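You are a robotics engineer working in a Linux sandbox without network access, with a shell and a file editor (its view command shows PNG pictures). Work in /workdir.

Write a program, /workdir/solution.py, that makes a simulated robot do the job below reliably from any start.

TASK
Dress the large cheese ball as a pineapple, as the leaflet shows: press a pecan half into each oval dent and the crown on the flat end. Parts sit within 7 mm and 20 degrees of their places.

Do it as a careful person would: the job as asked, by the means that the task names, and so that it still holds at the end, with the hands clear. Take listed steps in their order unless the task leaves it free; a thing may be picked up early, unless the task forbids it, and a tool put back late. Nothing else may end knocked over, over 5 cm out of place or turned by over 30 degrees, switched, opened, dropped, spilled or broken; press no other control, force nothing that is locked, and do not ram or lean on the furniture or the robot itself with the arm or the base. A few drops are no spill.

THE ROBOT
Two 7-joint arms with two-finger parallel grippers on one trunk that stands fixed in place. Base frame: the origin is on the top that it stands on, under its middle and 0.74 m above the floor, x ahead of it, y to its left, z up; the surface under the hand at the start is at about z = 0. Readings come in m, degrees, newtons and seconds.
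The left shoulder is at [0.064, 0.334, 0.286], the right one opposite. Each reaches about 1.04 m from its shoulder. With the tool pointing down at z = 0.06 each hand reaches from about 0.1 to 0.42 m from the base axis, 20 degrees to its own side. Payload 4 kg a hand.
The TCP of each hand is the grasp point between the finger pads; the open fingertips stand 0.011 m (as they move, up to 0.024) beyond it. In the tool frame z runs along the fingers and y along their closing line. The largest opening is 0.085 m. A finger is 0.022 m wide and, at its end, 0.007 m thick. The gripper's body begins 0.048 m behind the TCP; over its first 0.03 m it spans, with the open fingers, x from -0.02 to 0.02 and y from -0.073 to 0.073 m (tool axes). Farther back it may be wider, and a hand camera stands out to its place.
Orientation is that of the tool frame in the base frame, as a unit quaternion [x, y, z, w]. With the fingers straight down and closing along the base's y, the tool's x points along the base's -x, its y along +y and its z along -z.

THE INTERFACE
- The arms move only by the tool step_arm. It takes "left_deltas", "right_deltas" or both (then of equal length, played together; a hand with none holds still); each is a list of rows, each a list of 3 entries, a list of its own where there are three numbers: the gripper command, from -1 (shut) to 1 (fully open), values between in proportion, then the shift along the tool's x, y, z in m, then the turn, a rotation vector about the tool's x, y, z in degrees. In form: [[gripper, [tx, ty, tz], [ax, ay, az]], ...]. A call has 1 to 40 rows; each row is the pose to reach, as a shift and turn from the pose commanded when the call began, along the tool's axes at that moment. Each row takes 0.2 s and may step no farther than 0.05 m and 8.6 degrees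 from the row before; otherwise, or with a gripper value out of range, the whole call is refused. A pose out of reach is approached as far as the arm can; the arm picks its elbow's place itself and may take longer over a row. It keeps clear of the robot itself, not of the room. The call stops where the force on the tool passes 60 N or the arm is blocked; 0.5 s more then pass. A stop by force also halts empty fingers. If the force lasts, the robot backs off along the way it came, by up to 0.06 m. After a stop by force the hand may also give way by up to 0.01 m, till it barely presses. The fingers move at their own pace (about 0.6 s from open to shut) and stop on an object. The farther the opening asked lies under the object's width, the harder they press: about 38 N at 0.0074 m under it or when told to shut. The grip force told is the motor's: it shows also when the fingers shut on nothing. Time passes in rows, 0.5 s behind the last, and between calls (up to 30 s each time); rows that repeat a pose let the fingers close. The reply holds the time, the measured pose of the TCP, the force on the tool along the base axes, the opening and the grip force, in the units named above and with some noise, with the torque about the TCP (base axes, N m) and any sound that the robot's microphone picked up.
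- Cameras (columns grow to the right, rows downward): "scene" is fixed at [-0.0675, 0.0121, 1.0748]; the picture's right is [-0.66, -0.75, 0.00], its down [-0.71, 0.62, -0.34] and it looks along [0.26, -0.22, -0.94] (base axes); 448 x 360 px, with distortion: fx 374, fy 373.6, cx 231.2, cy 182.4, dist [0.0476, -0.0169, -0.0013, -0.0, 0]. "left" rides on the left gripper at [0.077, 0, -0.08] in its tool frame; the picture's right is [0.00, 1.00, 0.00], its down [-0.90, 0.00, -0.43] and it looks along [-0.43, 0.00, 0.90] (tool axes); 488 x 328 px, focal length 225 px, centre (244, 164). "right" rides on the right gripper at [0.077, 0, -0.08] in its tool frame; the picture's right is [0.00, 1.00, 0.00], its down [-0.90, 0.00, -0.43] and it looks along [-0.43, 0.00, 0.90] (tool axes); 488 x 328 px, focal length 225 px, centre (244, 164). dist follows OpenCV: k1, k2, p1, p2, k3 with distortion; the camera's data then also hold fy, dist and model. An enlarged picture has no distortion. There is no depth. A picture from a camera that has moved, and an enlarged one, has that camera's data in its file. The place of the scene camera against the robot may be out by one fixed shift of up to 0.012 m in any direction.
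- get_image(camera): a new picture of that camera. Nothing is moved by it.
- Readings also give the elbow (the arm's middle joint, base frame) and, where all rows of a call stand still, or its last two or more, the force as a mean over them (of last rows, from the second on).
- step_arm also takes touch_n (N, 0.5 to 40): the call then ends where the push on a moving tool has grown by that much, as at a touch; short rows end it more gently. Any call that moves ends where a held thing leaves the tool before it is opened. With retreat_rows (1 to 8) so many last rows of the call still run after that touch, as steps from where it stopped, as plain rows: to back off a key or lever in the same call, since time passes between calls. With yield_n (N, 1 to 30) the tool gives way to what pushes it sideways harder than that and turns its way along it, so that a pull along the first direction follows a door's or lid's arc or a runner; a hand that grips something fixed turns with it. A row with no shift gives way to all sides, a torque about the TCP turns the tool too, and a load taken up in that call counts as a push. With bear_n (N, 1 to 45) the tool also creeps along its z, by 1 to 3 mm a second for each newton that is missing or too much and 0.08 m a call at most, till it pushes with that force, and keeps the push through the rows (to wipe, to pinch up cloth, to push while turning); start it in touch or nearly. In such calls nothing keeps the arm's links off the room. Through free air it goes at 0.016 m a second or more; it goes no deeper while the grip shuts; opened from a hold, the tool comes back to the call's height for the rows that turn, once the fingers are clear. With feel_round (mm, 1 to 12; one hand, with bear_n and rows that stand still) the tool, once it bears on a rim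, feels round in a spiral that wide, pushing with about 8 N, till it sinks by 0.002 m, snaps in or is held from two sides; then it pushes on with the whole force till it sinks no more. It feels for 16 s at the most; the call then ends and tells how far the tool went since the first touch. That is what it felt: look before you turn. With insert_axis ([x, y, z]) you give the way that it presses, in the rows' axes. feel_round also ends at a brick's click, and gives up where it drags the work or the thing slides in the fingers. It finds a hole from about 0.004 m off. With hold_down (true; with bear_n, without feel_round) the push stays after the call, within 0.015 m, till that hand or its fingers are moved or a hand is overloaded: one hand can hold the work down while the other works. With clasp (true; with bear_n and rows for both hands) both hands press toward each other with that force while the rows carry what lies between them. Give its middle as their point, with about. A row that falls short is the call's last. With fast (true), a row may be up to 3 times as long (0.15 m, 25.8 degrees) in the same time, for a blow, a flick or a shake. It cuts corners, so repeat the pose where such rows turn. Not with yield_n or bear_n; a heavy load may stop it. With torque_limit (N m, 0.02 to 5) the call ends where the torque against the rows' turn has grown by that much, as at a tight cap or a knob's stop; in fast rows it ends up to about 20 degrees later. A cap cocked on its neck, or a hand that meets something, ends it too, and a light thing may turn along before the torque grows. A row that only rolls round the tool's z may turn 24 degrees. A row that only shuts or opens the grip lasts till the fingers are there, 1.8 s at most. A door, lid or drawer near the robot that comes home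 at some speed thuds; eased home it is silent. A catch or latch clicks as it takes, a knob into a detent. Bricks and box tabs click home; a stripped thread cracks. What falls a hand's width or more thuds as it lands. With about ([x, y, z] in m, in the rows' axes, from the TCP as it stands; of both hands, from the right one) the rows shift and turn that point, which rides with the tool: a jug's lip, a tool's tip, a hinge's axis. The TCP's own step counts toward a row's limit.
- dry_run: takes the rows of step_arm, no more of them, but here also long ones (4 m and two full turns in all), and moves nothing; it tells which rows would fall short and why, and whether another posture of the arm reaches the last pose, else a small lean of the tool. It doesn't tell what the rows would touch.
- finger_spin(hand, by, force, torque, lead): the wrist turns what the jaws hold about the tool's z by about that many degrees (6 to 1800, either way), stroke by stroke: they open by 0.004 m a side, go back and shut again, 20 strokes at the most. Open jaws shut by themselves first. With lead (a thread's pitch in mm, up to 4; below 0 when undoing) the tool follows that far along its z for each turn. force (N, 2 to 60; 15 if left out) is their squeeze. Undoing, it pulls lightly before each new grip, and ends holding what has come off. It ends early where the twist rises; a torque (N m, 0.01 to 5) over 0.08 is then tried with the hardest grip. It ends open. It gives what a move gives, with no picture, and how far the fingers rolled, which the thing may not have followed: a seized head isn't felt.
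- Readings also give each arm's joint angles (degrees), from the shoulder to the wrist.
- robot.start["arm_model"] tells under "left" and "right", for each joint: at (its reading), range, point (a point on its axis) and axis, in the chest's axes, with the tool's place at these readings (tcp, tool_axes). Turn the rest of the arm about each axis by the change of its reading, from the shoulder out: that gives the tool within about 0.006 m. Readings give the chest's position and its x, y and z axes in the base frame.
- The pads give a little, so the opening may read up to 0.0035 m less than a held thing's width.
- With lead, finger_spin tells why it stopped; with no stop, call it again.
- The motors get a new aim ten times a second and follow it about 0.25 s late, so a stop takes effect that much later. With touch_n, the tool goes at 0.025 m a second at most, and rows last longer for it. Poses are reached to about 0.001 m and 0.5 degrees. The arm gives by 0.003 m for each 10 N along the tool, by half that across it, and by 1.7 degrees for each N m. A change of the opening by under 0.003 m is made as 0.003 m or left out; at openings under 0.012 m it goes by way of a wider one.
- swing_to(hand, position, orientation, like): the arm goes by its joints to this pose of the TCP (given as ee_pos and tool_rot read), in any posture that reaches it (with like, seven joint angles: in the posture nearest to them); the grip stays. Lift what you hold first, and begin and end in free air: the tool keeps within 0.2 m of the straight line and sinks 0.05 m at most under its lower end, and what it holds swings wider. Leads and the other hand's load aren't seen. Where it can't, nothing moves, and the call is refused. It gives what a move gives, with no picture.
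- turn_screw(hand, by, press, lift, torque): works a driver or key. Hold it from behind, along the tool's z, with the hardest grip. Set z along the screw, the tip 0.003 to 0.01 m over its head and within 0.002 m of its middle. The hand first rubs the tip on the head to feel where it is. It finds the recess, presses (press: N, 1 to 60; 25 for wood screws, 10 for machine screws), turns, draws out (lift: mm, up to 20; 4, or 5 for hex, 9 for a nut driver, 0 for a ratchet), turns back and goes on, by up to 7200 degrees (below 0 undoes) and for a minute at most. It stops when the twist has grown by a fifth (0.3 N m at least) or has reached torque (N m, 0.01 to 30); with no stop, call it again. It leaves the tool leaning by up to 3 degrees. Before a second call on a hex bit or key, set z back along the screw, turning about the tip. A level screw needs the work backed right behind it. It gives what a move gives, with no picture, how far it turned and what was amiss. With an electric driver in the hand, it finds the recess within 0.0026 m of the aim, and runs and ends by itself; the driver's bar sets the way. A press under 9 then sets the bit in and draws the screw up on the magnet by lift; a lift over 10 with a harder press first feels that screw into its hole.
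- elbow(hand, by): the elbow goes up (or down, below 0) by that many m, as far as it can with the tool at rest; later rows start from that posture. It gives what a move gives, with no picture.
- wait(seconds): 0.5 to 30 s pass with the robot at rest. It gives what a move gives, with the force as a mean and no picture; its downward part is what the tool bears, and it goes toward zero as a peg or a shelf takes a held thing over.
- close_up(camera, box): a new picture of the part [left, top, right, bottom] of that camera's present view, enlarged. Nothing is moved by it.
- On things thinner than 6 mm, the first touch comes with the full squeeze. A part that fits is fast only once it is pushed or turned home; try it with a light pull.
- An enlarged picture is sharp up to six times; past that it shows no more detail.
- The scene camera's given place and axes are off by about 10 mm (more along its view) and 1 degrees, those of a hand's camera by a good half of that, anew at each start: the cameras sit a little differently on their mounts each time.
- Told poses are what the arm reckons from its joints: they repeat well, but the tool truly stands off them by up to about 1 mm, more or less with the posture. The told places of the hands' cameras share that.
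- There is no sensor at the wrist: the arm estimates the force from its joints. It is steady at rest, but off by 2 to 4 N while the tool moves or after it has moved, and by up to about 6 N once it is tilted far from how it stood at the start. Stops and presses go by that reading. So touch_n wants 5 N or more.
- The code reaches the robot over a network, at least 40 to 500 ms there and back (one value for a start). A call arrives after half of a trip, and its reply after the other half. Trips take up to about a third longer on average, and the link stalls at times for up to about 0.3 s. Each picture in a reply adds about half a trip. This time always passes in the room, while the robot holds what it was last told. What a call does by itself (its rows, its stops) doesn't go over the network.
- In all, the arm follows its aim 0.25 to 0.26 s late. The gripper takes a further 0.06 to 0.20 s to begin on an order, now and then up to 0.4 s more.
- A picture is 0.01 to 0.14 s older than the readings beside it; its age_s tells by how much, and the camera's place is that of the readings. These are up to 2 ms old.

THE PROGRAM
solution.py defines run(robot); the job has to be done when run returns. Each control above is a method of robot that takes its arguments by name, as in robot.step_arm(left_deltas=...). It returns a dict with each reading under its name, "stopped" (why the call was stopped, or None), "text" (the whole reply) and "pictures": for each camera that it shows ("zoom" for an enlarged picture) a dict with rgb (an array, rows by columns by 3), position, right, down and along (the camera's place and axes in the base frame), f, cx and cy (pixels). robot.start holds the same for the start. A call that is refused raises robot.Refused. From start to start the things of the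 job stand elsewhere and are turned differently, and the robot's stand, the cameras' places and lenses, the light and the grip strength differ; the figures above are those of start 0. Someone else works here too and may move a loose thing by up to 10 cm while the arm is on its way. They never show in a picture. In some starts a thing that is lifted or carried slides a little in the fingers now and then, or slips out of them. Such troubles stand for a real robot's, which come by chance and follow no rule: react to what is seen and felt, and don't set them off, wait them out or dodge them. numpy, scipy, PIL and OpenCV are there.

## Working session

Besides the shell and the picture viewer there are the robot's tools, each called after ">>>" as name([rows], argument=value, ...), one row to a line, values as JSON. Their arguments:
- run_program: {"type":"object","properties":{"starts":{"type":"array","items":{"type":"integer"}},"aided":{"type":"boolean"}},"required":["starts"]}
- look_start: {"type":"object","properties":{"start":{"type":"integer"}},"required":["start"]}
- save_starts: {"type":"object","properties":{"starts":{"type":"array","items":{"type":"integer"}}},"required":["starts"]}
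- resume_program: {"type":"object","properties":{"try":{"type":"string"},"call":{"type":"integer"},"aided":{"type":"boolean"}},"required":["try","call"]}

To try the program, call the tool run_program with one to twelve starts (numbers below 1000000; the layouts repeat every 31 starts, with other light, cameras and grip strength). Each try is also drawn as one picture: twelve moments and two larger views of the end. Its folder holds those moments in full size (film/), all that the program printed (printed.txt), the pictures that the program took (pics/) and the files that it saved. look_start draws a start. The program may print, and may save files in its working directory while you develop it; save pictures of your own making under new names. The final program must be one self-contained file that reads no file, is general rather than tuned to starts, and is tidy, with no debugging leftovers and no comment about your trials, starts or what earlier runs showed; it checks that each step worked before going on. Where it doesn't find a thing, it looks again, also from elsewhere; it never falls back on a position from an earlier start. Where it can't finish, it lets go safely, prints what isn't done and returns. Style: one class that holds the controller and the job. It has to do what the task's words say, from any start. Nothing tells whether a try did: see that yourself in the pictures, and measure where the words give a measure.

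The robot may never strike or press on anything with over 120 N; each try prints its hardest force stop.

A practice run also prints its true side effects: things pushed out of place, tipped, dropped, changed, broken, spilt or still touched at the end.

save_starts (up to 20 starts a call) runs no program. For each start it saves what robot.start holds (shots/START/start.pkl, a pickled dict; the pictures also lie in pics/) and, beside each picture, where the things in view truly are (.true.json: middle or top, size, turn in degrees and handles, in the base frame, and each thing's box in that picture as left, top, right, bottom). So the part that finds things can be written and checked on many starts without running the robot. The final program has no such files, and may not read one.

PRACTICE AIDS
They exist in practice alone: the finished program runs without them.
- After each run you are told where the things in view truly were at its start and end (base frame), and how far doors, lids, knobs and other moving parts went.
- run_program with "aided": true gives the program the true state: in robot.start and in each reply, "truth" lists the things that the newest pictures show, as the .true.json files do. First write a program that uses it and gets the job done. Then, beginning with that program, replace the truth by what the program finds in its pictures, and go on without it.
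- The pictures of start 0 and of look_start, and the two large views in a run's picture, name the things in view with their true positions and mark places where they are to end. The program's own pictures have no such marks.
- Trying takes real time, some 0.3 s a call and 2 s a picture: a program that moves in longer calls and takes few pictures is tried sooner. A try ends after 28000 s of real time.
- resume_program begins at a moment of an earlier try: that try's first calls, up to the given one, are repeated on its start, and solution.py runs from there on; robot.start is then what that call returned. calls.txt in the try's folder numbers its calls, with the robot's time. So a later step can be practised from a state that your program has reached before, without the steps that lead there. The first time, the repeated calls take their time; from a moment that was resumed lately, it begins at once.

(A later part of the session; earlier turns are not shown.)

>>> run_program(starts=[0,1,2,7], aided=true)

```text
start 0: the program ran to its end; ended at 21930 s after 10952 calls; force stops 0; side effects: dress pecan12 on the floor; dress pecan9 broken; picture: runs/044_start0/film.png
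truly, at the start (base frame, m): large cheese ball middle [0.361, -0.223, 0.029], turned -92.0 degrees; pecan half middle [0.399, -0.002, 0.005], turned -148.0 degrees; pecan half middle [0.337, -0.458, 0.013], turned 23.0 degrees; pecan half middle [0.371, 0.065, 0.009], turned -85.0 degrees; pecan half middle [0.166, -0.213, 0.005], turned -157.0 degrees; pecan half middle [0.448, 0.013, 0.005], turned 107.0 degrees; pecan half middle [0.503, -0.594, 0.005], turned -155.0 degrees; pecan half middle [0.415, 0.065, 0.005], turned 32.0 degrees; pecan half middle [0.504, -0.276, 0.005], turned -28.0 degrees; pecan half middle [0.359, 0.248, 0.005], turned 56.0 degrees; pecan half middle [0.5, -0.023, 0.005], turned 40.0 degrees; pecan half middle [0.188, -0.01, 0.005], turned 31.0 degrees; pecan half middle [0.37, -0.524, 0.013], turned -26.0 degrees; pineapple crown middle [0.498, -0.497, 0.05], turned 180.0 degrees; pecan board middle [0.344, -0.548, 0.004], turned -99.0 degrees; leaflet middle [0.636, -0.21, 0.133], turned -90.0 degrees
truly, at the end (base frame, m): large cheese ball middle [0.38, -0.223, 0.029], turned -101.0 degrees; pecan half middle [0.316, -0.138, 0.014], turned -114.0 degrees; pecan half middle [0.334, -0.108, 0.014], turned 50.0 degrees; pecan half middle [0.181, -0.201, 0.014], turned -180.0 degrees; pecan half middle [0.22, -0.319, 0.005], turned -90.0 degrees; pecan half middle [0.41, -0.224, 0.055], turned 76.0 degrees; pecan half middle [0.468, -0.186, 0.013], turned -99.0 degrees; pecan half middle [0.468, -0.123, 0.015], turned -70.0 degrees; pecan half middle [0.463, -0.215, 0.013], turned 80.0 degrees; pecan half middle [0.22, -0.319, 0.014], turned -45.0 degrees; pecan half middle [0.18, -0.2, 0.005], turned -93.0 degrees; pecan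 half middle [0.3, -0.214, 0.013], turned 73.0 degrees; pecan half middle [0.467, -0.152, 0.013], turned 91.0 degrees; pecan half middle [0.468, -0.169, 0.025], turned 91.0 degrees; pineapple crown middle [0.365, -0.344, 0.035], turned 169.0 degrees; pecan board middle [0.344, -0.548, 0.004], turned -99.0 degrees
0.156 0.097] true ([0.343, -0.34, 0.036], 173.0, 97)
[21782 c10821 p3437] take right cost 0.0 gap 0.0120 w 0.0540 tilt 40 clear 0.013 45
Setback: it is not under the hand.
recover dev [ 0.3  0.1 -0.2] F [ 3.1 -2.  -1.6] w 0.0788 gf 0.0 
[21792 c10828 p3440] inspect crown [ 0.347 -0.344  0.041] hints 6
[21805 c10836 p3444]    -> [ 0.3472 -0.344   0.0391] yaw -95 tilt 87 flat False mis 3.37 [0.09  0.161 0.098] true ([0.343, -0.34, 0.036], 173.0, 97)
[21805 c10836 p3444] take right cost 0.0 gap 0.0120 w 0.0540 tilt 42 clear 0.013 45
Setback: it is not under the hand.
recover dev [-0.3 -0.3  0.4] F [ 5.5 -2.7 -2.4] w 0.0788 gf 0.1 
[21815 c10843 p3447] inspect crown [ 0.347 -0.344  0.039] hints 6
[21828 c10851 p3451]    -> [ 0.3455 -0.3449  0.0327] yaw -97 tilt 95 flat False mis 3.33 [0.087 0.169 0.101] true ([0.343, -0.34, 0.036], 173.0, 97)
Setback: no grip fits the crown.
recover dev [0.4 0.1 0.3] F [-2.4 -3.7  0.7] w 0.0788 gf 0.1 
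[21828 c10851 p3451] inspect crown [ 0.345 -0.345  0.033] hints 6
[21837 c10858 p3455]    -> [ 0.3442 -0.3477  0.0385] yaw -97 tilt 90 flat False mis 2.04 [0.099 0.061 0.142] true ([0.343, -0.34, 0.036], 173.0, 97)
[21837 c10858 p3455] take right cost 0.0 gap 0.0120 w 0.0540 tilt 46 clear 0.013 45
Setback: it is not under the hand.
recover dev [ 0.1 -0.2  0.1] F [ 3.4 -2.6 -2.5] w 0.0788 gf 0.2 
[21845 c10865 p3458] inspect crown [ 0.344 -0.348  0.039] hints 6
[21857 c10873 p3462]    -> [ 0.346  -0.349   0.0381] yaw -94 tilt 95 flat False mis 2.44 [0.088 0.047 0.068] true ([0.343, -0.34, 0.036], 173.0, 97)
[21857 c10873 p3462] take right cost 0.0 gap 0.0120 w 0.0540 tilt 50 clear 0.009 45
    lifted dev [-0.2 -0.3  0.3] F [-2.4  1.8 -2.5] w 0.0515 gf 22.4 
[21892 c10895 p3463]    press right True lean 45 F0 0.7 10.5:0.0 7.2:-0.7 4.3:-0.7 3.4:0.2 2.3:0.6 1.5:-1.1 0.4:-0.4 -0.1:2.9 -0.7:1.7 -0.9:3.4 -1.6:4.2 -2.0:7.4 -2.0:8.3
[21896 c10897 p3463] inspect crown [ 0.366 -0.333  0.057] hints 6
[21905 c10904 p3467]    -> [ 0.3636 -0.3521  0.0325] yaw -101 tilt 91 flat False mis 2.90 [0.148 0.121 0.147] true ([0.365, -0.344, 0.035], 169.0, 91)
[21905 c10904 p3467] take right cost 0.0 gap 0.0120 w 0.0540 tilt 61 clear 0.013 30
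Setback: it is not under the hand.
recover dev [-0.2 -0.4  0.1] F [ 6.2 -4.  -2. ] w 0.0785 gf 0.2 
[21926 c10914 p3470] park right
Not done: no pecan sits in dents [1, 2, 3, 5, 8, 10, 11, 12, 13].
Not done: the crown does not sit on the flat end.
[21929 c10915 p3470] end real 23095.41130042076 cpu 1839.278662143

start 1: the program ran to its end; ended at 11413 s after 5870 calls; force stops 0; side effects: none; picture: runs/044_start1/film.png
truly, at the start (base frame, m): large cheese ball middle [0.375, -0.21, 0.029], turned -90.0 degrees; pecan half middle [0.158, -0.129, 0.005], turned 64.0 degrees; pecan half middle [0.193, -0.576, 0.005], turned 174.0 degrees; pecan half middle [0.495, 0.14, 0.005], turned 52.0 degrees; pecan half middle [0.572, -0.474, 0.005], turned -88.0 degrees; pecan half middle [0.213, -0.121, 0.005], turned -14.0 degrees; pecan half middle [0.309, -0.706, 0.005], turned -74.0 degrees; pecan half middle [0.261, 0.075, 0.013], turned 71.0 degrees; pecan half middle [0.188, -0.253, 0.005], turned -95.0 degrees; pecan half middle [0.322, 0.073, 0.013], turned 143.0 degrees; pecan half middle [0.499, -0.104, 0.005], turned 82.0 degrees; pecan half middle [0.468, -0.607, 0.005], turned -30.0 degrees; pecan half middle [0.428, 0.24, 0.005], turned -180.0 degrees; pecan half middle [0.356, -0.555, 0.013], turned -49.0 degrees; pineapple crown middle [0.473, -0.508, 0.05], turned -117.0 degrees; leaflet middle [0.624, -0.215, 0.133], turned -91.0 degrees
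truly, at the end (base frame, m): large cheese ball middle [0.375, -0.207, 0.029], turned -91.0 degrees; pecan half middle [0.416, -0.21, 0.051], turned 86.0 degrees; pecan half middle [0.408, -0.159, 0.056], turned 90.0 degrees; pecan half middle [0.421, 0.04, 0.014], turned -1.0 degrees; pecan half middle [0.445, -0.1, 0.014], turned -80.0 degrees; pecan half middle [0.374, -0.225, 0.056], turned 89.0 degrees; pecan half middle [0.5, -0.682, 0.014], turned 0.0 degrees; pecan half middle [0.502, -0.68, 0.005], turned 45.0 degrees; pecan half middle [0.378, -0.094, 0.048], turned -91.0 degrees; pecan half middle [0.347, -0.202, 0.055], turned 91.0 degrees; pecan half middle [0.22, -0.324, 0.005], turned -44.0 degrees; pecan half middle [0.376, -0.136, 0.059], turned 88.0 degrees; pecan half middle [0.308, -0.096, 0.015], turned -130.0 degrees; pecan half middle [0.22, -0.321, 0.014], turned 90.0 degrees; pineapple crown middle [0.376, -0.322, 0.032], turned -144.0 degrees; pecan board middle [0.34, -0.53, 0.004], turned -90.0 degrees
] yaw -91 tilt 93 flat False mis 3.30 [0.102 0.157 0.097] true ([0.374, -0.328, 0.036], 160.0, 93)
[11265 c5726 p1646] take right cost 0.0 gap 0.0120 w 0.0540 tilt 48 clear 0.010 45
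Setback: it is not under the hand.
recover dev [-0.3 -0.8 -0. ] F [-4.7  0.2  0.9] w 0.0785 gf 0.0 
[11279 c5734 p1649] inspect crown [ 0.376 -0.313  0.06 ] hints 3
[11290 c5741 p1653]    -> [ 0.3767 -0.3345  0.0351] yaw -90 tilt 94 flat False mis 3.29 [0.106 0.153 0.097] true ([0.374, -0.328, 0.036], 160.0, 93)
[11290 c5741 p1653] take right cost 0.0 gap 0.0120 w 0.0540 tilt 49 clear 0.009 45
    lifted dev [ 0.2 -0.4 -0. ] F [-1.6  1.   3.7] w 0.0524 gf 24.7 
[11329 c5764 p1654]    press right False lean 45 F0 -2.6 10.4:0.0 7.2:-0.1 4.2:0.6 3.4:0.8 2.1:1.0 2.1:1.0 0.2:1.3 -0.7:1.6 -1.6:1.7 -3.0:1.9 -3.0:1.9 -4.7:2.4 -5.6:2.2 -6.3:1.5
[11333 c5766 p1654] inspect crown [ 0.374 -0.322  0.057] hints 2
[11338 c5771 p1657]    -> [ 0.3793 -0.3393  0.0411] yaw -89 tilt 87 flat False mis 1.68 [0.117 0.102] true ([0.377, -0.329, 0.035], 173.0, 92)
[11338 c5771 p1657] take right cost 0.0 gap 0.0120 w 0.0540 tilt 43 clear 0.013 45
    lifted dev [ 0.  -0.4  0.8] F [-0.5  1.9  5.7] w 0.0532 gf 24.6 
[11376 c5794 p1658]    press right True lean 45 F0 -2.0 10.8:0.0 7.7:0.0 4.7:0.4 3.5:-0.2 2.4:-0.3 1.3:-1.0 0.4:-1.0 -0.2:-0.7 -1.0:-0.9 -1.8:1.2 -2.5:2.3 -1.6:5.8 -1.6:7.3 -1.7:9.2
[11380 c5796 p1658] inspect crown [ 0.374 -0.322  0.057] hints 3
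[11385 c5801 p1661]    -> [ 0.3778 -0.3268  0.0292] yaw -88 tilt 76 flat False mis 1.55 [0.142 0.097] true ([0.376, -0.322, 0.032], -144.0, 79)
Setback: no grip fits the crown.
recover dev [-0.3 -0.2 -0.5] F [-4.  -1.2  0.9] w 0.0751 gf 0.1 
[11385 c5801 p1661] inspect crown [ 0.378 -0.327  0.029] hints 4
[11394 c5808 p1665]    -> [ 0.3784 -0.3278  0.0304] yaw -88 tilt 77 flat False mis 1.72 [0.09  0.13  0.091] true ([0.376, -0.322, 0.032], -144.0, 79)
Setback: no grip fits the crown.
recover dev [ 0.2 -0.2 -0.5] F [-0.3 -2.9 -0.5] w 0.0751 gf 0.0 
[11397 c5810 p1666] inspect crown [ 0.378 -0.328  0.03 ] hints 5
[11409 c5817 p1670]    -> [ 0.3791 -0.3265  0.0291] yaw -88 tilt 77 flat False mis 3.07 [0.108 0.149 0.101] true ([0.376, -0.322, 0.032], -144.0, 79)
Setback: no grip fits the crown.
recover dev [-0.5  0.3 -0.2] F [-2.6 -3.6  5.1] w 0.0751 gf 0.0 
[11409 c5817 p1670] park right
Not done: no pecan sits in dents [1, 6, 11, 12, 13].
Not done: the crown does not sit on the flat end.
[11413 c5818 p1670] end real 12608.88874745369 cpu 657.491211315

start 2: the program did not end by itself; ended at 28417 s after 11456 calls; force stops 0; side effects: none; picture: runs/044_start2/film.png
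truly, at the start (base frame, m): large cheese ball middle [0.41, -0.126, 0.029], turned -92.0 degrees; pecan half middle [0.372, -0.347, 0.013], turned -18.0 degrees; pecan half middle [0.236, -0.1, 0.005], turned -174.0 degrees; pecan half middle [0.252, -0.034, 0.005], turned -105.0 degrees; pecan half middle [0.571, 0.143, 0.005], turned 51.0 degrees; pecan half middle [0.441, 0.172, 0.005], turned -85.0 degrees; pecan half middle [0.402, -0.395, 0.013], turned 105.0 degrees; pecan half middle [0.489, 0.163, 0.005], turned 138.0 degrees; pecan half middle [0.373, 0.127, 0.005], turned 50.0 degrees; pineapple crown middle [0.616, -0.377, 0.05], turned 178.0 degrees; pecan board middle [0.343, -0.437, 0.004], turned -95.0 degrees; leaflet middle [0.631, -0.104, 0.133], turned -91.0 degrees; pecan board middle [0.29, 0.218, 0.004], turned -55.0 degrees
truly, at the end (base frame, m): large cheese ball middle [0.409, -0.126, 0.029], turned -92.0 degrees; pecan half middle [0.581, -0.478, 0.005], turned 135.0 degrees; pecan half middle [0.581, -0.48, 0.023], turned -90.0 degrees; pecan half middle [0.579, -0.482, 0.014], turned -135.0 degrees; pecan half middle [0.413, -0.014, 0.048], turned -91.0 degrees; pecan half middle [0.261, -0.158, 0.014], turned 133.0 degrees; pecan board middle [0.343, -0.437, 0.004], turned -95.0 degrees
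1 c11262 p3393] look_further True 1
[27861 c11262 p3393] look_further False 1
[27865 c11264 p3394] look_further True 1
[27868 c11266 p3395] look_further True 0
[27871 c11268 p3396] look_further True 1
[27875 c11270 p3397] look_further True 2
[27883 c11273 p3398] look_further True 2
[27890 c11276 p3399] look_further True 2
[27897 c11280 p3400] look_further True 2
[27907 c11283 p3401] look_further True 2
[27907 c11283 p3401] park right
[27910 c11284 p3401] park right
[27937 c11290 p3402] look_further True 2
[27955 c11295 p3403] look_further True 2
[27958 c11297 p3404] look_further True 2
[27963 c11299 p3405] look_further True 2
[27967 c11301 p3406] look_further True 2
[27980 c11306 p3407] look_further True 2
[27980 c11306 p3407] park right
no free way for the left arm
[28001 c11307 p3407] park left
[28034 c11314 p3408] look_further True 2
[28048 c11320 p3409] look_further True 2
[28048 c11320 p3409] look_further False 2
[28048 c11320 p3409] inspect pecan [ 0.58  -0.487  0.008] hints 2
Setback: its shape is not seen clearly.
recover dev [ 0.1 -1.2  0.4] F [2.3 0.4 1.4] w 0.0299 gf 0.1 
[28068 c11330 p3413] === dent 13
[28074 c11332 p3414] look_further True 1
[28078 c11334 p3415] look_further True 1
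[28082 c11336 p3416] look_further True 1
[28085 c11338 p3417] look_further True 0
[28107 c11344 p3418] look_further True 0
[28107 c11344 p3418] park right
[28112 c11347 p3419] look_further True 0
[28122 c11350 p3420] look_further True 0
[28130 c11353 p3421] look_further True 0
[28160 c11361 p3422] look_further True 0
[28160 c11361 p3422] park right
[28223 c11371 p3423] look_further True 1
[28230 c11374 p3424] look_further True 1
[28230 c11374 p3424] park right
nowhere to park the right arm
[28236 c11377 p3425] look_further True 1
[28244 c11381 p3426] look_further True 1
[28244 c11381 p3426] park left
[28250 c11383 p3426] park left
no free way for the right arm
[28319 c11393 p3427] look_further True 1
[28325 c11396 p3428] look_further True 1
[28331 c11399 p3429] look_further True 1
[28331 c11399 p3429] look_further False 1
[28339 c11402 p3430] look_further True 2
[28342 c11404 p3431] look_further True 2
[28348 c11407 p3432] look_further True 2
[28357 c11411 p3433] look_further True 2
[28366 c11416 p3434] look_further True 2
[28372 c11419 p3435] look_further True 2
[28378 c11422 p3436] look_further True 2
[28382 c11424 p3437] look_further True 1
[28388 c11427 p3438] look_further True 1
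[28394 c11430 p3439] look_further True 1
[28407 c11433 p3440] look_further True 1

start 7: the program ran to its end; ended at 16809 s after 8112 calls; force stops 1, the hardest at 74 N; side effects: dress pecan6 is still touched; picture: runs/044_start7/film.png
truly, at the start (base frame, m): large cheese ball middle [0.349, -0.163, 0.029], turned -92.0 degrees; pecan half middle [0.276, 0.054, 0.005], turned -166.0 degrees; pecan half middle [0.305, -0.439, 0.013], turned 132.0 degrees; pecan half middle [0.216, 0.265, 0.011], turned 68.0 degrees; pecan half middle [0.115, -0.519, 0.005], turned 35.0 degrees; pecan half middle [0.375, 0.169, 0.005], turned -169.0 degrees; pecan half middle [0.202, -0.298, 0.005], turned -137.0 degrees; pecan half middle [0.122, -0.088, 0.005], turned 76.0 degrees; pecan half middle [0.224, -0.565, 0.013], turned -7.0 degrees; pecan half middle [0.436, 0.052, 0.005], turned 96.0 degrees; pecan half middle [0.342, -0.532, 0.013], turned -66.0 degrees; pecan half middle [0.229, 0.18, 0.013], turned 70.0 degrees; pecan half middle [0.243, -0.638, 0.005], turned 17.0 degrees; pecan half middle [0.271, 0.253, 0.013], turned 171.0 degrees; pecan half middle [0.426, -0.458, 0.005], turned 149.0 degrees; pineapple crown middle [0.446, -0.564, 0.05], turned -98.0 degrees
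truly, at the end (base frame, m): large cheese ball middle [0.347, -0.163, 0.029], turned -92.0 degrees; pecan half middle [0.32, -0.157, 0.056], turned 90.0 degrees; pecan half middle [0.373, -0.159, 0.056], turned 86.0 degrees; pecan half middle [0.376, -0.117, 0.057], turned -91.0 degrees; pecan half middle [0.377, -0.073, 0.051], turned 93.0 degrees; pecan half middle [0.348, -0.136, 0.061], turned 88.0 degrees; pecan half middle [0.323, -0.072, 0.051], turned -97.0 degrees; pecan half middle [-0.007, 0.604, 0.333], turned 15.0 degrees; pecan half middle [0.351, -0.051, 0.048], turned -92.0 degrees; pecan half middle [0.322, -0.113, 0.057], turned -93.0 degrees; pecan half middle [0.349, -0.092, 0.059], turned -91.0 degrees; pecan half middle [0.5, -0.36, 0.005], turned -90.0 degrees; pecan half middle [0.39, 0.217, 0.009], turned 122.0 degrees; pecan half middle [0.501, -0.359, 0.014], turned -180.0 degrees; pecan half middle [0.346, -0.18, 0.056], turned 88.0 degrees; pineapple crown middle [0.344, -0.264, 0.051], turned -158.0 degrees
0.4775]
swing refused: it found no way there; nothing moved
[16526 c7908 p2304] park left
nowhere to park the left arm
[16526 c7908 p2304] look_further True 2
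[16526 c7908 p2304] look_further False 2
[16558 c7911 p2305] look_further True 2
[16560 c7913 p2306] look_further True 2
[16563 c7915 p2307] look_further True 2
[16568 c7917 p2308] look_further True 2
[16595 c7926 p2309] look_further True 2
[16609 c7930 p2310] look_further True 2
[16614 c7933 p2311] look_further True 2
[16619 c7937 p2312] look_further True 2
[16629 c7942 p2313] look_further True 2
[16637 c7946 p2314] look_further True 2
[16641 c7948 p2315] look_further True 2
[16649 c7952 p2316] look_further True 2
[16657 c7955 p2317] look_further True 2
[16668 c7959 p2318] look_further True 1
[16683 c7964 p2319] look_further True 1
[16683 c7964 p2319] park right
[16700 c7971 p2320] look_further True 1
[16700 c7971 p2320] park left
[16708 c7975 p2321] look_further True 1
[16708 c7975 p2321] park left
  SWING DEVIATES call 7975 left from [ 155.7    8.9 -108.1   99.9    8.5   83.2 -100. ] like [ 139.8  -22.9  -63.7   70.1  -16.7  103.5 -152.6] got [ 155.7    8.9 -108.1   99.9    8.5   83.2 -100. ] [-0.1185  0.6033  0.5209]
swing refused: it found no way there; nothing moved
[16723 c7980 p2322] look_further True 1
[16723 c7980 p2322] look_further False 1
[16723 c7980 p2322] inspect pecan [0.39  0.216 0.008] hints 1
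[16740 c7989 p2326]    -> [0.3897 0.2164 0.0089] yaw -58 tilt 90 flat False mis 0.31 [0.036 0.047 0.077] true ([0.39, 0.217, 0.009], 122.0, 90)
Setback: no grip fits the pecan.
recover dev [-0.7  0.3  0.2] F [ 0.1  0.7 -0.5] w 0.0299 gf 0.1 
[16740 c7989 p2326] inspect crown [ 0.445 -0.566  0.06 ] hints 1
[16750 c7995 p2329]    -> [ 0.446  -0.5643  0.0605] yaw 11 tilt 1 flat True mis 1.76 [0.095 0.141] true ([0.446, -0.564, 0.05], -98.0, 0)
[16750 c7995 p2329] take right cost 0.0 gap 0.0120 w 0.0540 tilt 30 clear 0.013 30
    lifted dev [-0.2  0.   0.2] F [-2.   1.6 -0.1] w 0.0531 gf 19.9 
[16790 c8017 p2330]    press right True lean 30 F0 0.1 9.6:0.0 7.1:0.8 4.1:1.0 3.1:0.7 1.7:1.6 1.6:1.7 0.2:1.1 -0.8:2.0 -0.8:6.0 -0.8:7.9 -1.0:11.6
[16794 c8019 p2330] inspect crown [ 0.344 -0.275  0.057] hints 2
[16803 c8026 p2334]    -> [ 0.3453 -0.2693  0.0532] yaw -88 tilt 57 flat False mis 1.71 [0.162 0.122 0.085] true ([0.344, -0.264, 0.051], -158.0, 60)
[16803 c8026 p2334] park right
Not done: no pecan sits in dents [11, 12, 13, 14].
[16809 c8028 p2334] end real 21302.328474521637 cpu 1151.068683619
```

```bash
cd /workdir; df -h . | tail -1; du -sh runs/044*; head -150 runs/044_start1/printed.txt | cut -c1-260
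```

```text
/dev/vda        252G  6.6G   75G   9% /
1.4G	runs/044_start0
680M	runs/044_start1
1.6G	runs/044_start2
1.1G	runs/044_start7
[0 c0 p0] park left
[13 c4 p1]    match True [2.6 3.9 1.4]
[17 c7 p3]    match True [-0.8  1.8 -1.6]
[25 c11 p5]    match True [-3.7 -1.6 -0.4]
[29 c14 p7]    match True [ 3.9  0.3 -2.5]
[29 c15 p8] park right
[41 c20 p9]    match True [-1.9 -1.5  1.4]
[45 c23 p11]    match True [ 1.2 -2.3  0.3]
[50 c26 p13]    match True [1.1 2.2 0.7]
[56 c29 p15]    match True [-2.4 -0.5  0.1]
[56 c30 p16] fit [149, 28, 69, 98, 149, 116, 90, 116] 0.42 [  0.375   -0.2093 -90.0354] ('left', array([  1.6,  -1.3, -11.5]), array([-0.55, -0.52,  0.27])) ('right', array([ 1.9,  0.3, -2.8]), array([-0.26, -0.17,  0.72])) ([0.375, -0.21, 0.029], -90.0, 0)
[56 c30 p16] fit [149, 28, 84, 81, 167, 117, 98, 122] 0.42 [  0.3749  -0.2093 -90.1654] ('left', array([  1.8,  -1.3, -11.4]), array([-0.56, -0.61,  0.36])) ('right', array([ 1.7,  0.3, -2.8]), array([-0.25, -0.13,  0.84])) ([0.375, -0.21, 0.029], -90.0, 0)
[56 c30 p16] === dent 0
[56 c30 p16] inspect pecan [0.264 0.067 0.008] hints 10
[77 c40 p20]    -> [0.2614 0.0742 0.0125] yaw 71 tilt 0 flat True mis 0.36 [0.168 0.147 0.1  ] true ([0.261, 0.075, 0.013], 71.0, 0)
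[77 c40 p20] take left cost 0.0 gap 0.0060 w 0.0181 tilt 0 clear 0.068 
    lifted dev [0.4 0.1 0.2] F [-0.5 -0.   0.8] w 0.0156 gf 24.8 
[94 c49 p22]    match True [1.1 4.2 2.7]
[106 c56 p22]    press left True lean 0 F0 0.6 6.8:0.0 4.6:-0.3 3.7:-1.0 1.4:-0.5 1.6:-0.5 0.6:0.8 0.4:3.1
[109 c59 p23]    in 0 True err [-0.2  0.1  0. ] yaw -0 mis 0.24 gr 0.165 TRUE err [-1.  0. -0.] yaw 0 tilt 0
[122 c67 p23]    press left True lean 0 F0 -1.3 3.8:0.0 2.8:-0.0 1.9:1.3 0.9:1.2 0.6:3.3 0.6:4.3 0.6:5.6
[125 c70 p24]    in 0 True err [-0.2  0.1  0. ] yaw -0 mis 0.23 gr 0.163 TRUE err [-1.  0. -0.] yaw 0 tilt 0
[125 c70 p24] === dent 1
[125 c70 p24] inspect pecan [0.323 0.072 0.008] hints 7
[132 c75 p27]    -> [0.3212 0.0722 0.0128] yaw -37 tilt 0 flat True mis 0.46 [0.096 0.132] true ([0.322, 0.073, 0.013], 143.0, 0)
[132 c75 p27] take left cost 0.0 gap 0.0060 w 0.0181 tilt 0 clear 0.068 
    lifted dev [-0.3  0.1 -0. ] F [ 0.3 -0.5 -0.3] w 0.0151 gf 25.1 
[153 c85 p29]    match True [ 1.3 -0.4  3.8]
[154 c87 p30]    match True [-1.9  0.5 -7.6]
[158 c90 p32]    match True [-2.7  3.1  1. ]
[164 c93 p34]    match True [-0.6 -8.7  5.1]
[164 c94 p35] fit [152, 111, 98] 0.38 [  0.3748  -0.2092 -90.1403] ([0.375, -0.21, 0.029], -90.0, 0)
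Setback: the platter was not where it had been.
recover dev [ 0.1 -0.3 -0.5] F [ 0.7 -0.7 -2.2] w 0.0151 gf 25.3 
[164 c94 p35] put_down
[175 c100 p35]    at [0.22   0.     0.0928]
[175 c100 p35] === dent 1
[175 c100 p35] inspect pecan [0.427 0.236 0.008] hints 9
[182 c105 p38]    -> [0.4282 0.24   0.0047] yaw 180 tilt 0 flat True mis 0.29 [0.103 0.073] true ([0.428, 0.24, 0.005], -180.0, 0)
[182 c105 p38] take left cost 0.0 gap 0.0060 w 0.0181 tilt 0 clear 0.060 
    lifted dev [0.3 0.3 0.4] F [ 1.5 -2.3  1.7] w 0.0163 gf 17.6 
[196 c114 p40]    match True [-0.5  1.7 -4. ]
[198 c116 p41]    match True [ 1.7 -4.5  3.3]
[202 c119 p43]    match True [-3.6  5.5 -2.5]
[208 c122 p45]    match True [-1.  -8.   5.7]
[208 c123 p46] fit [156, 109, 78] 0.57 [  0.375   -0.2093 -90.0245] ([0.375, -0.21, 0.029], -90.0, 0)
Setback: the platter was not where it had been.
recover dev [-0.2 -0.6 -0.6] F [ 2.4  0.7 -1.4] w 0.0163 gf 17.4 
[208 c123 p46] put_down
[219 c129 p46]    at [0.18   0.     0.0928]
[219 c129 p46] === dent 1
[219 c129 p46] inspect pecan [0.494 0.142 0.008] hints 9
[229 c136 p50]    -> [0.4952 0.1402 0.0046] yaw 51 tilt 0 flat True mis 0.22 [0.124 0.088 0.121] true ([0.495, 0.14, 0.005], 52.0, 0)
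[229 c136 p50] take left cost 0.0 gap 0.0060 w 0.0181 tilt 0 clear 0.060 
    lifted dev [ 0.3  0.  -0.1] F [ 1.6 -1.5  0.6] w 0.0163 gf 15.9 
[247 c145 p52]    match True [-2.  -6.8 -0.9]
[249 c147 p53]    match True [2.8 6.2 3.7]
[254 c150 p55]    match True [-1.4  3.9 -6.6]
[262 c154 p57]    match True [-2.3  0.4  0.9]
[262 c155 p58] fit [146, 133, 62] 0.58 [  0.375   -0.2088 -90.2069] ([0.375, -0.21, 0.029], -90.0, 0)
Setback: the platter was not where it had been.
recover dev [-0.4  0.  -0.4] F [0.3 1.9 0.1] w 0.0163 gf 15.8 
[262 c155 p58] put_down
[276 c162 p58]    at [0.18   0.     0.0928]
[276 c162 p58] === dent 1
[276 c162 p58] inspect pecan [0.18  0.    0.006] hints 9
[281 c167 p61] park left
Setback: its shape is not seen clearly.
recover dev [-0.2  0.   0.4] F [-1.9  1.7 -0.8] w 0.0852 gf 0.1 
[293 c172 p62] === dent 1
[293 c172 p62] inspect pecan [ 0.31  -0.706  0.008] hints 8
[308 c179 p65]    -> [ 0.3079 -0.7058  0.0044] yaw 105 tilt 0 flat True mis 0.20 [0.117 0.081] true ([0.309, -0.706, 0.005], -74.0, 0)
[308 c179 p65] take right cost 0.0 gap 0.0060 w 0.0181 tilt 0 clear 0.060 
    lifted dev [-0.2  0.3  0.3] F [-0.5  1.8 -0.5] w 0.0163 gf 14.5 
[328 c189 p67]    match True [-1.6 -6.8  1.1]
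[330 c191 p68]    match True [-0.6  1.   2.5]
[334 c194 p70]    match True [ 2.3  1.6 -5.8]
[343 c198 p72]    match True [-4.5  6.1  1.7]
[343 c199 p73] fit [46, 14, 95] 0.6 [  0.3743  -0.2089 -90.2375] ([0.375, -0.21, 0.029], -90.0, 0)
Setback: the platter was not where it had been.
recover dev [0.3 0.1 0.2] F [1.4 5.2 0.4] w 0.0163 gf 14.7 
[343 c199 p73] put_down
[354 c205 p73]    at [ 0.26   -0.08    0.0928]
[354 c205 p73] === dent 1
[354 c205 p73] inspect pecan [ 0.464 -0.609  0.008] hints 9
[367 c212 p76]    -> [ 0.4681 -0.6074  0.0045] yaw -30 tilt 0 flat True mis 0.16 [0.098 0.083] true ([0.468, -0.607, 0.005], -30.0, 0)
[367 c212 p76] take right cost 0.0 gap 0.0060 w 0.0181 tilt 0 clear 0.033 
    lifted dev [0.1 0.6 0.3] F [-1.7  2.2 -0.2] w 0.0163 gf 14.9 
[383 c222 p78]    match True [ 0.4 -5.8 -0.2]
[396 c230 p78]    press right True lean 0 F0 1.6 7.3:0.0 5.1:0.5 3.6:0.8 2.3:0.9 1.1:0.8 1.1:0.8 0.2:2.4 0.2:3.9
[399 c233 p79]    in 1 True err [-0.6 -0.9  0. ] yaw -0 mis 0.18 gr 0.142 TRUE err [-2.  0.  1.] yaw 0 tilt -1
[414 c242 p79]    press right True lean 0 F0 1.9 4.4:0.0 3.6:-0.5 2.3:-0.9 1.2:-1.3 0.7:-0.2 0.7:1.2 0.5:4.0 0.4:6.2
[417 c245 p80]    in 1 True err [-0.4 -0.7  0. ] yaw -0 mis 0.19 gr 0.147 TRUE err [-2.  0.  1.] yaw 0 tilt -1
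[417 c245 p80] === dent 2
[417 c245 p80] inspect pecan [ 0.197 -0.576  0.008] hints 9
[428 c251 p83]    -> [ 0.1929 -0.5755  0.0055] yaw 174 tilt 7 flat False mis 0.18 [0.108 0.119] true ([0.193, -0.576, 0.005], 174.0, 0)
[428 c251 p83] take right cost 0.0 gap 0.0060 w 0.0181 tilt 7 clear 0.059 
    lifted dev [-0.2  0.3  0.4] F [-0.9  0.5  0.1] w 0.0156 gf 24.9 
[443 c258 p84] put_down
[453 c264 p84]    at [ 0.1    -0.6     0.0928]
[453 c264 p84] === dent 2
[453 c264 p84] inspect pecan [ 0.1   -0.6    0.006] hints 9
[459 c269 p87] park right
[471 c274 p88]    -> [ 0.1001 -0.5993  0.0056] yaw -0 tilt 7 flat False mis 0.50 [0.136 0.127 0.058] true ([0.1, -0.6, 0.005], 180.0, 0)
[471 c274 p88] take right cost 2.5 gap 0.0060 w 0.0306 tilt 8 clear 0.061 
[474 c275 p88] park left
    lifted dev [-0.6 -0.1  0.6] F [ 0.4 -1.3  1.2] w 0.0276 gf 22.6 
[497 c285 p89] put_down
[507 c291 p89]    at [ 0.1338 -0.6862  0.0913]
[507 c291 p89] === dent 2
[507 c291 p89] inspect pecan [ 0.14  -0.68   0.006] hints 9
[513 c296 p92]    -> [ 0.1395 -0.6793  0.0046] yaw 136 tilt 0 flat True mis 0.20 [0.112 0.095] true ([0.14, -0.68, 0.005], 136.0, 0)
[513 c296 p92] take right cost 0.0 gap 0.0060 w 0.0181 tilt 0 clear 0.060 
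    lifted dev [0.2 0.1 0.5] F [-0.1  0.8  0.4] w 0.0156 gf 24.8 
[529 c305 p94]    match True [-5.4 -3.4 -0. ]
[530 c307 p95]    match True [6.  3.5 2.1]
[534 c310 p97]    match True [-1.7 -1.2  1.6]
[542 c314 p99]    match True [-1.3  1.8 -8.5]
[542 c315 p100] fit [100, 47, 21] 0.45 [  0.3742  -0.2082 -90.3607] ([0.375, -0.21, 0.029], -90.0, 0)
Setback: the platter was not where it had been.
recover dev [ 0.4  0.8 -0.4] F [-0.4 -0.7  1.3] w 0.0156 gf 24.4 
[542 c315 p100] put_down
[555 c322 p100]    at [ 0.1    -0.6     0.0928]
[555 c322 p100] === dent 2
[555 c322 p100] inspect pecan [ 0.354 -0.554  0.008] hints 9
[569 c330 p104]    -> [ 0.3555 -0.5554  0.0124] yaw -50 tilt 0 flat False mis 0.42 [0.093 0.126 0.104] true ([0.356, -0.555, 0.013], -49.0, 0)
[569 c330 p104] take right cost 0.0 gap 0.0060 w 0.0181 tilt 0 clear 0.054 
    lifted dev [0.7 0.1 0.2] F [-1.2  1.4 -0.4] w 0.0163 gf 15.3 
[583 c337 p105] put_down
[593 c343 p105]    at [ 0.5    -0.6     0.0928]
[593 c343 p105] === dent 2
[593 c343 p105] inspect pecan [ 0.5   -0.6    0.006] hints 9
[599 c348 p108]    -> [ 0.4999 -0.5993  0.0044] yaw -45 tilt 0 flat True mis 0.22 [0.093 0.076] true ([0.5, -0.599, 0.005], -45.0, 0)
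[599 c348 p108] take right cost 0.0 gap 0.0060 w 0.0181 tilt 0 clear 0.048 
    lifted dev [0.  0.  0.4] F [-3.   3.2 -0.5] w 0.0163 gf 16.2 
[617 c358 p110]    match True [-1.7  1.6  2. ]
[630 c366 p110]    press right True lean 0 F0 0.6 7.2:0.0 5.2:0.3 3.6:-0.1 2.3:-0.6 1.1:-0.2 1.1:-0.1 -0.0:0.1 -0.1:2.5
[633 c369 p111]    in 2 True err [0.2 0.3 0. ] yaw 0 mis 0.19 gr 0.162 TRUE err [-2. -1. -1.] yaw -0 tilt 1
[646 c377 p111]    press right True lean 0 F0 3.8 4.1:0.0 3.1:-0.2 2.1:-0.5 1.0:-0.5 0.1:0.3 0.1:3.1 -0.0:5.7
[649 c380 p112]    in 2 True err [0.1 0.2 0. ] yaw 0 mis 0.18 gr 0.160 TRUE err [-2. -1. -1.] yaw -0 tilt 1
[649 c380 p112] === dent 3
[649 c380 p112] inspect pecan [ 0.571 -0.478  0.008] hints 8
[665 c389 p116]    -> [ 0.5713 -0.4743  0.0042] yaw 92 tilt 0 flat True mis 0.35 [0.129 0.087 0.064] true ([0.572, -0.474, 0.005], -88.0, 0)
[665 c389 p116] take right cost 0.0 gap 0.0060 w 0.0181 tilt 0 clear 0.010 
    lifted dev [0.3 0.1 0.3] F [ 0.6  3.5 -0.9] w 0.0144 gf 25.6 
[693 c404 p118]    match True [ 2.1 -1.4 -1.1]
[708 c413 p118]    press right True lean 0 F0 3.1 7.6:0.0 4.8:0.3 3.5:0.4 2.6:1.3 1.3:0.5 1.2:0.5 0.4:0.4 0.1:1.3 0.3:3.6
[711 c416 p119]    in 3 True err [-1.1 -0.7  0. ] yaw -0 mis 0.40 gr 0.169 TRUE err [-3.  0.  0.] yaw -1 tilt -1
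[724 c424 p119]    press right True lean 0 F0 3.3 4.3:0.0 3.4:0.1 2.5:0.1 1.3:-0.1 0.4:0.3 0.3:2.9 0.2:5.1
[727 c427 p120]    in 3 True err [-1.2 -0.6  0. ] yaw -0 mis 0.41 gr 0.174 TRUE err [-3.  0.  0.] yaw -1 tilt -1
```

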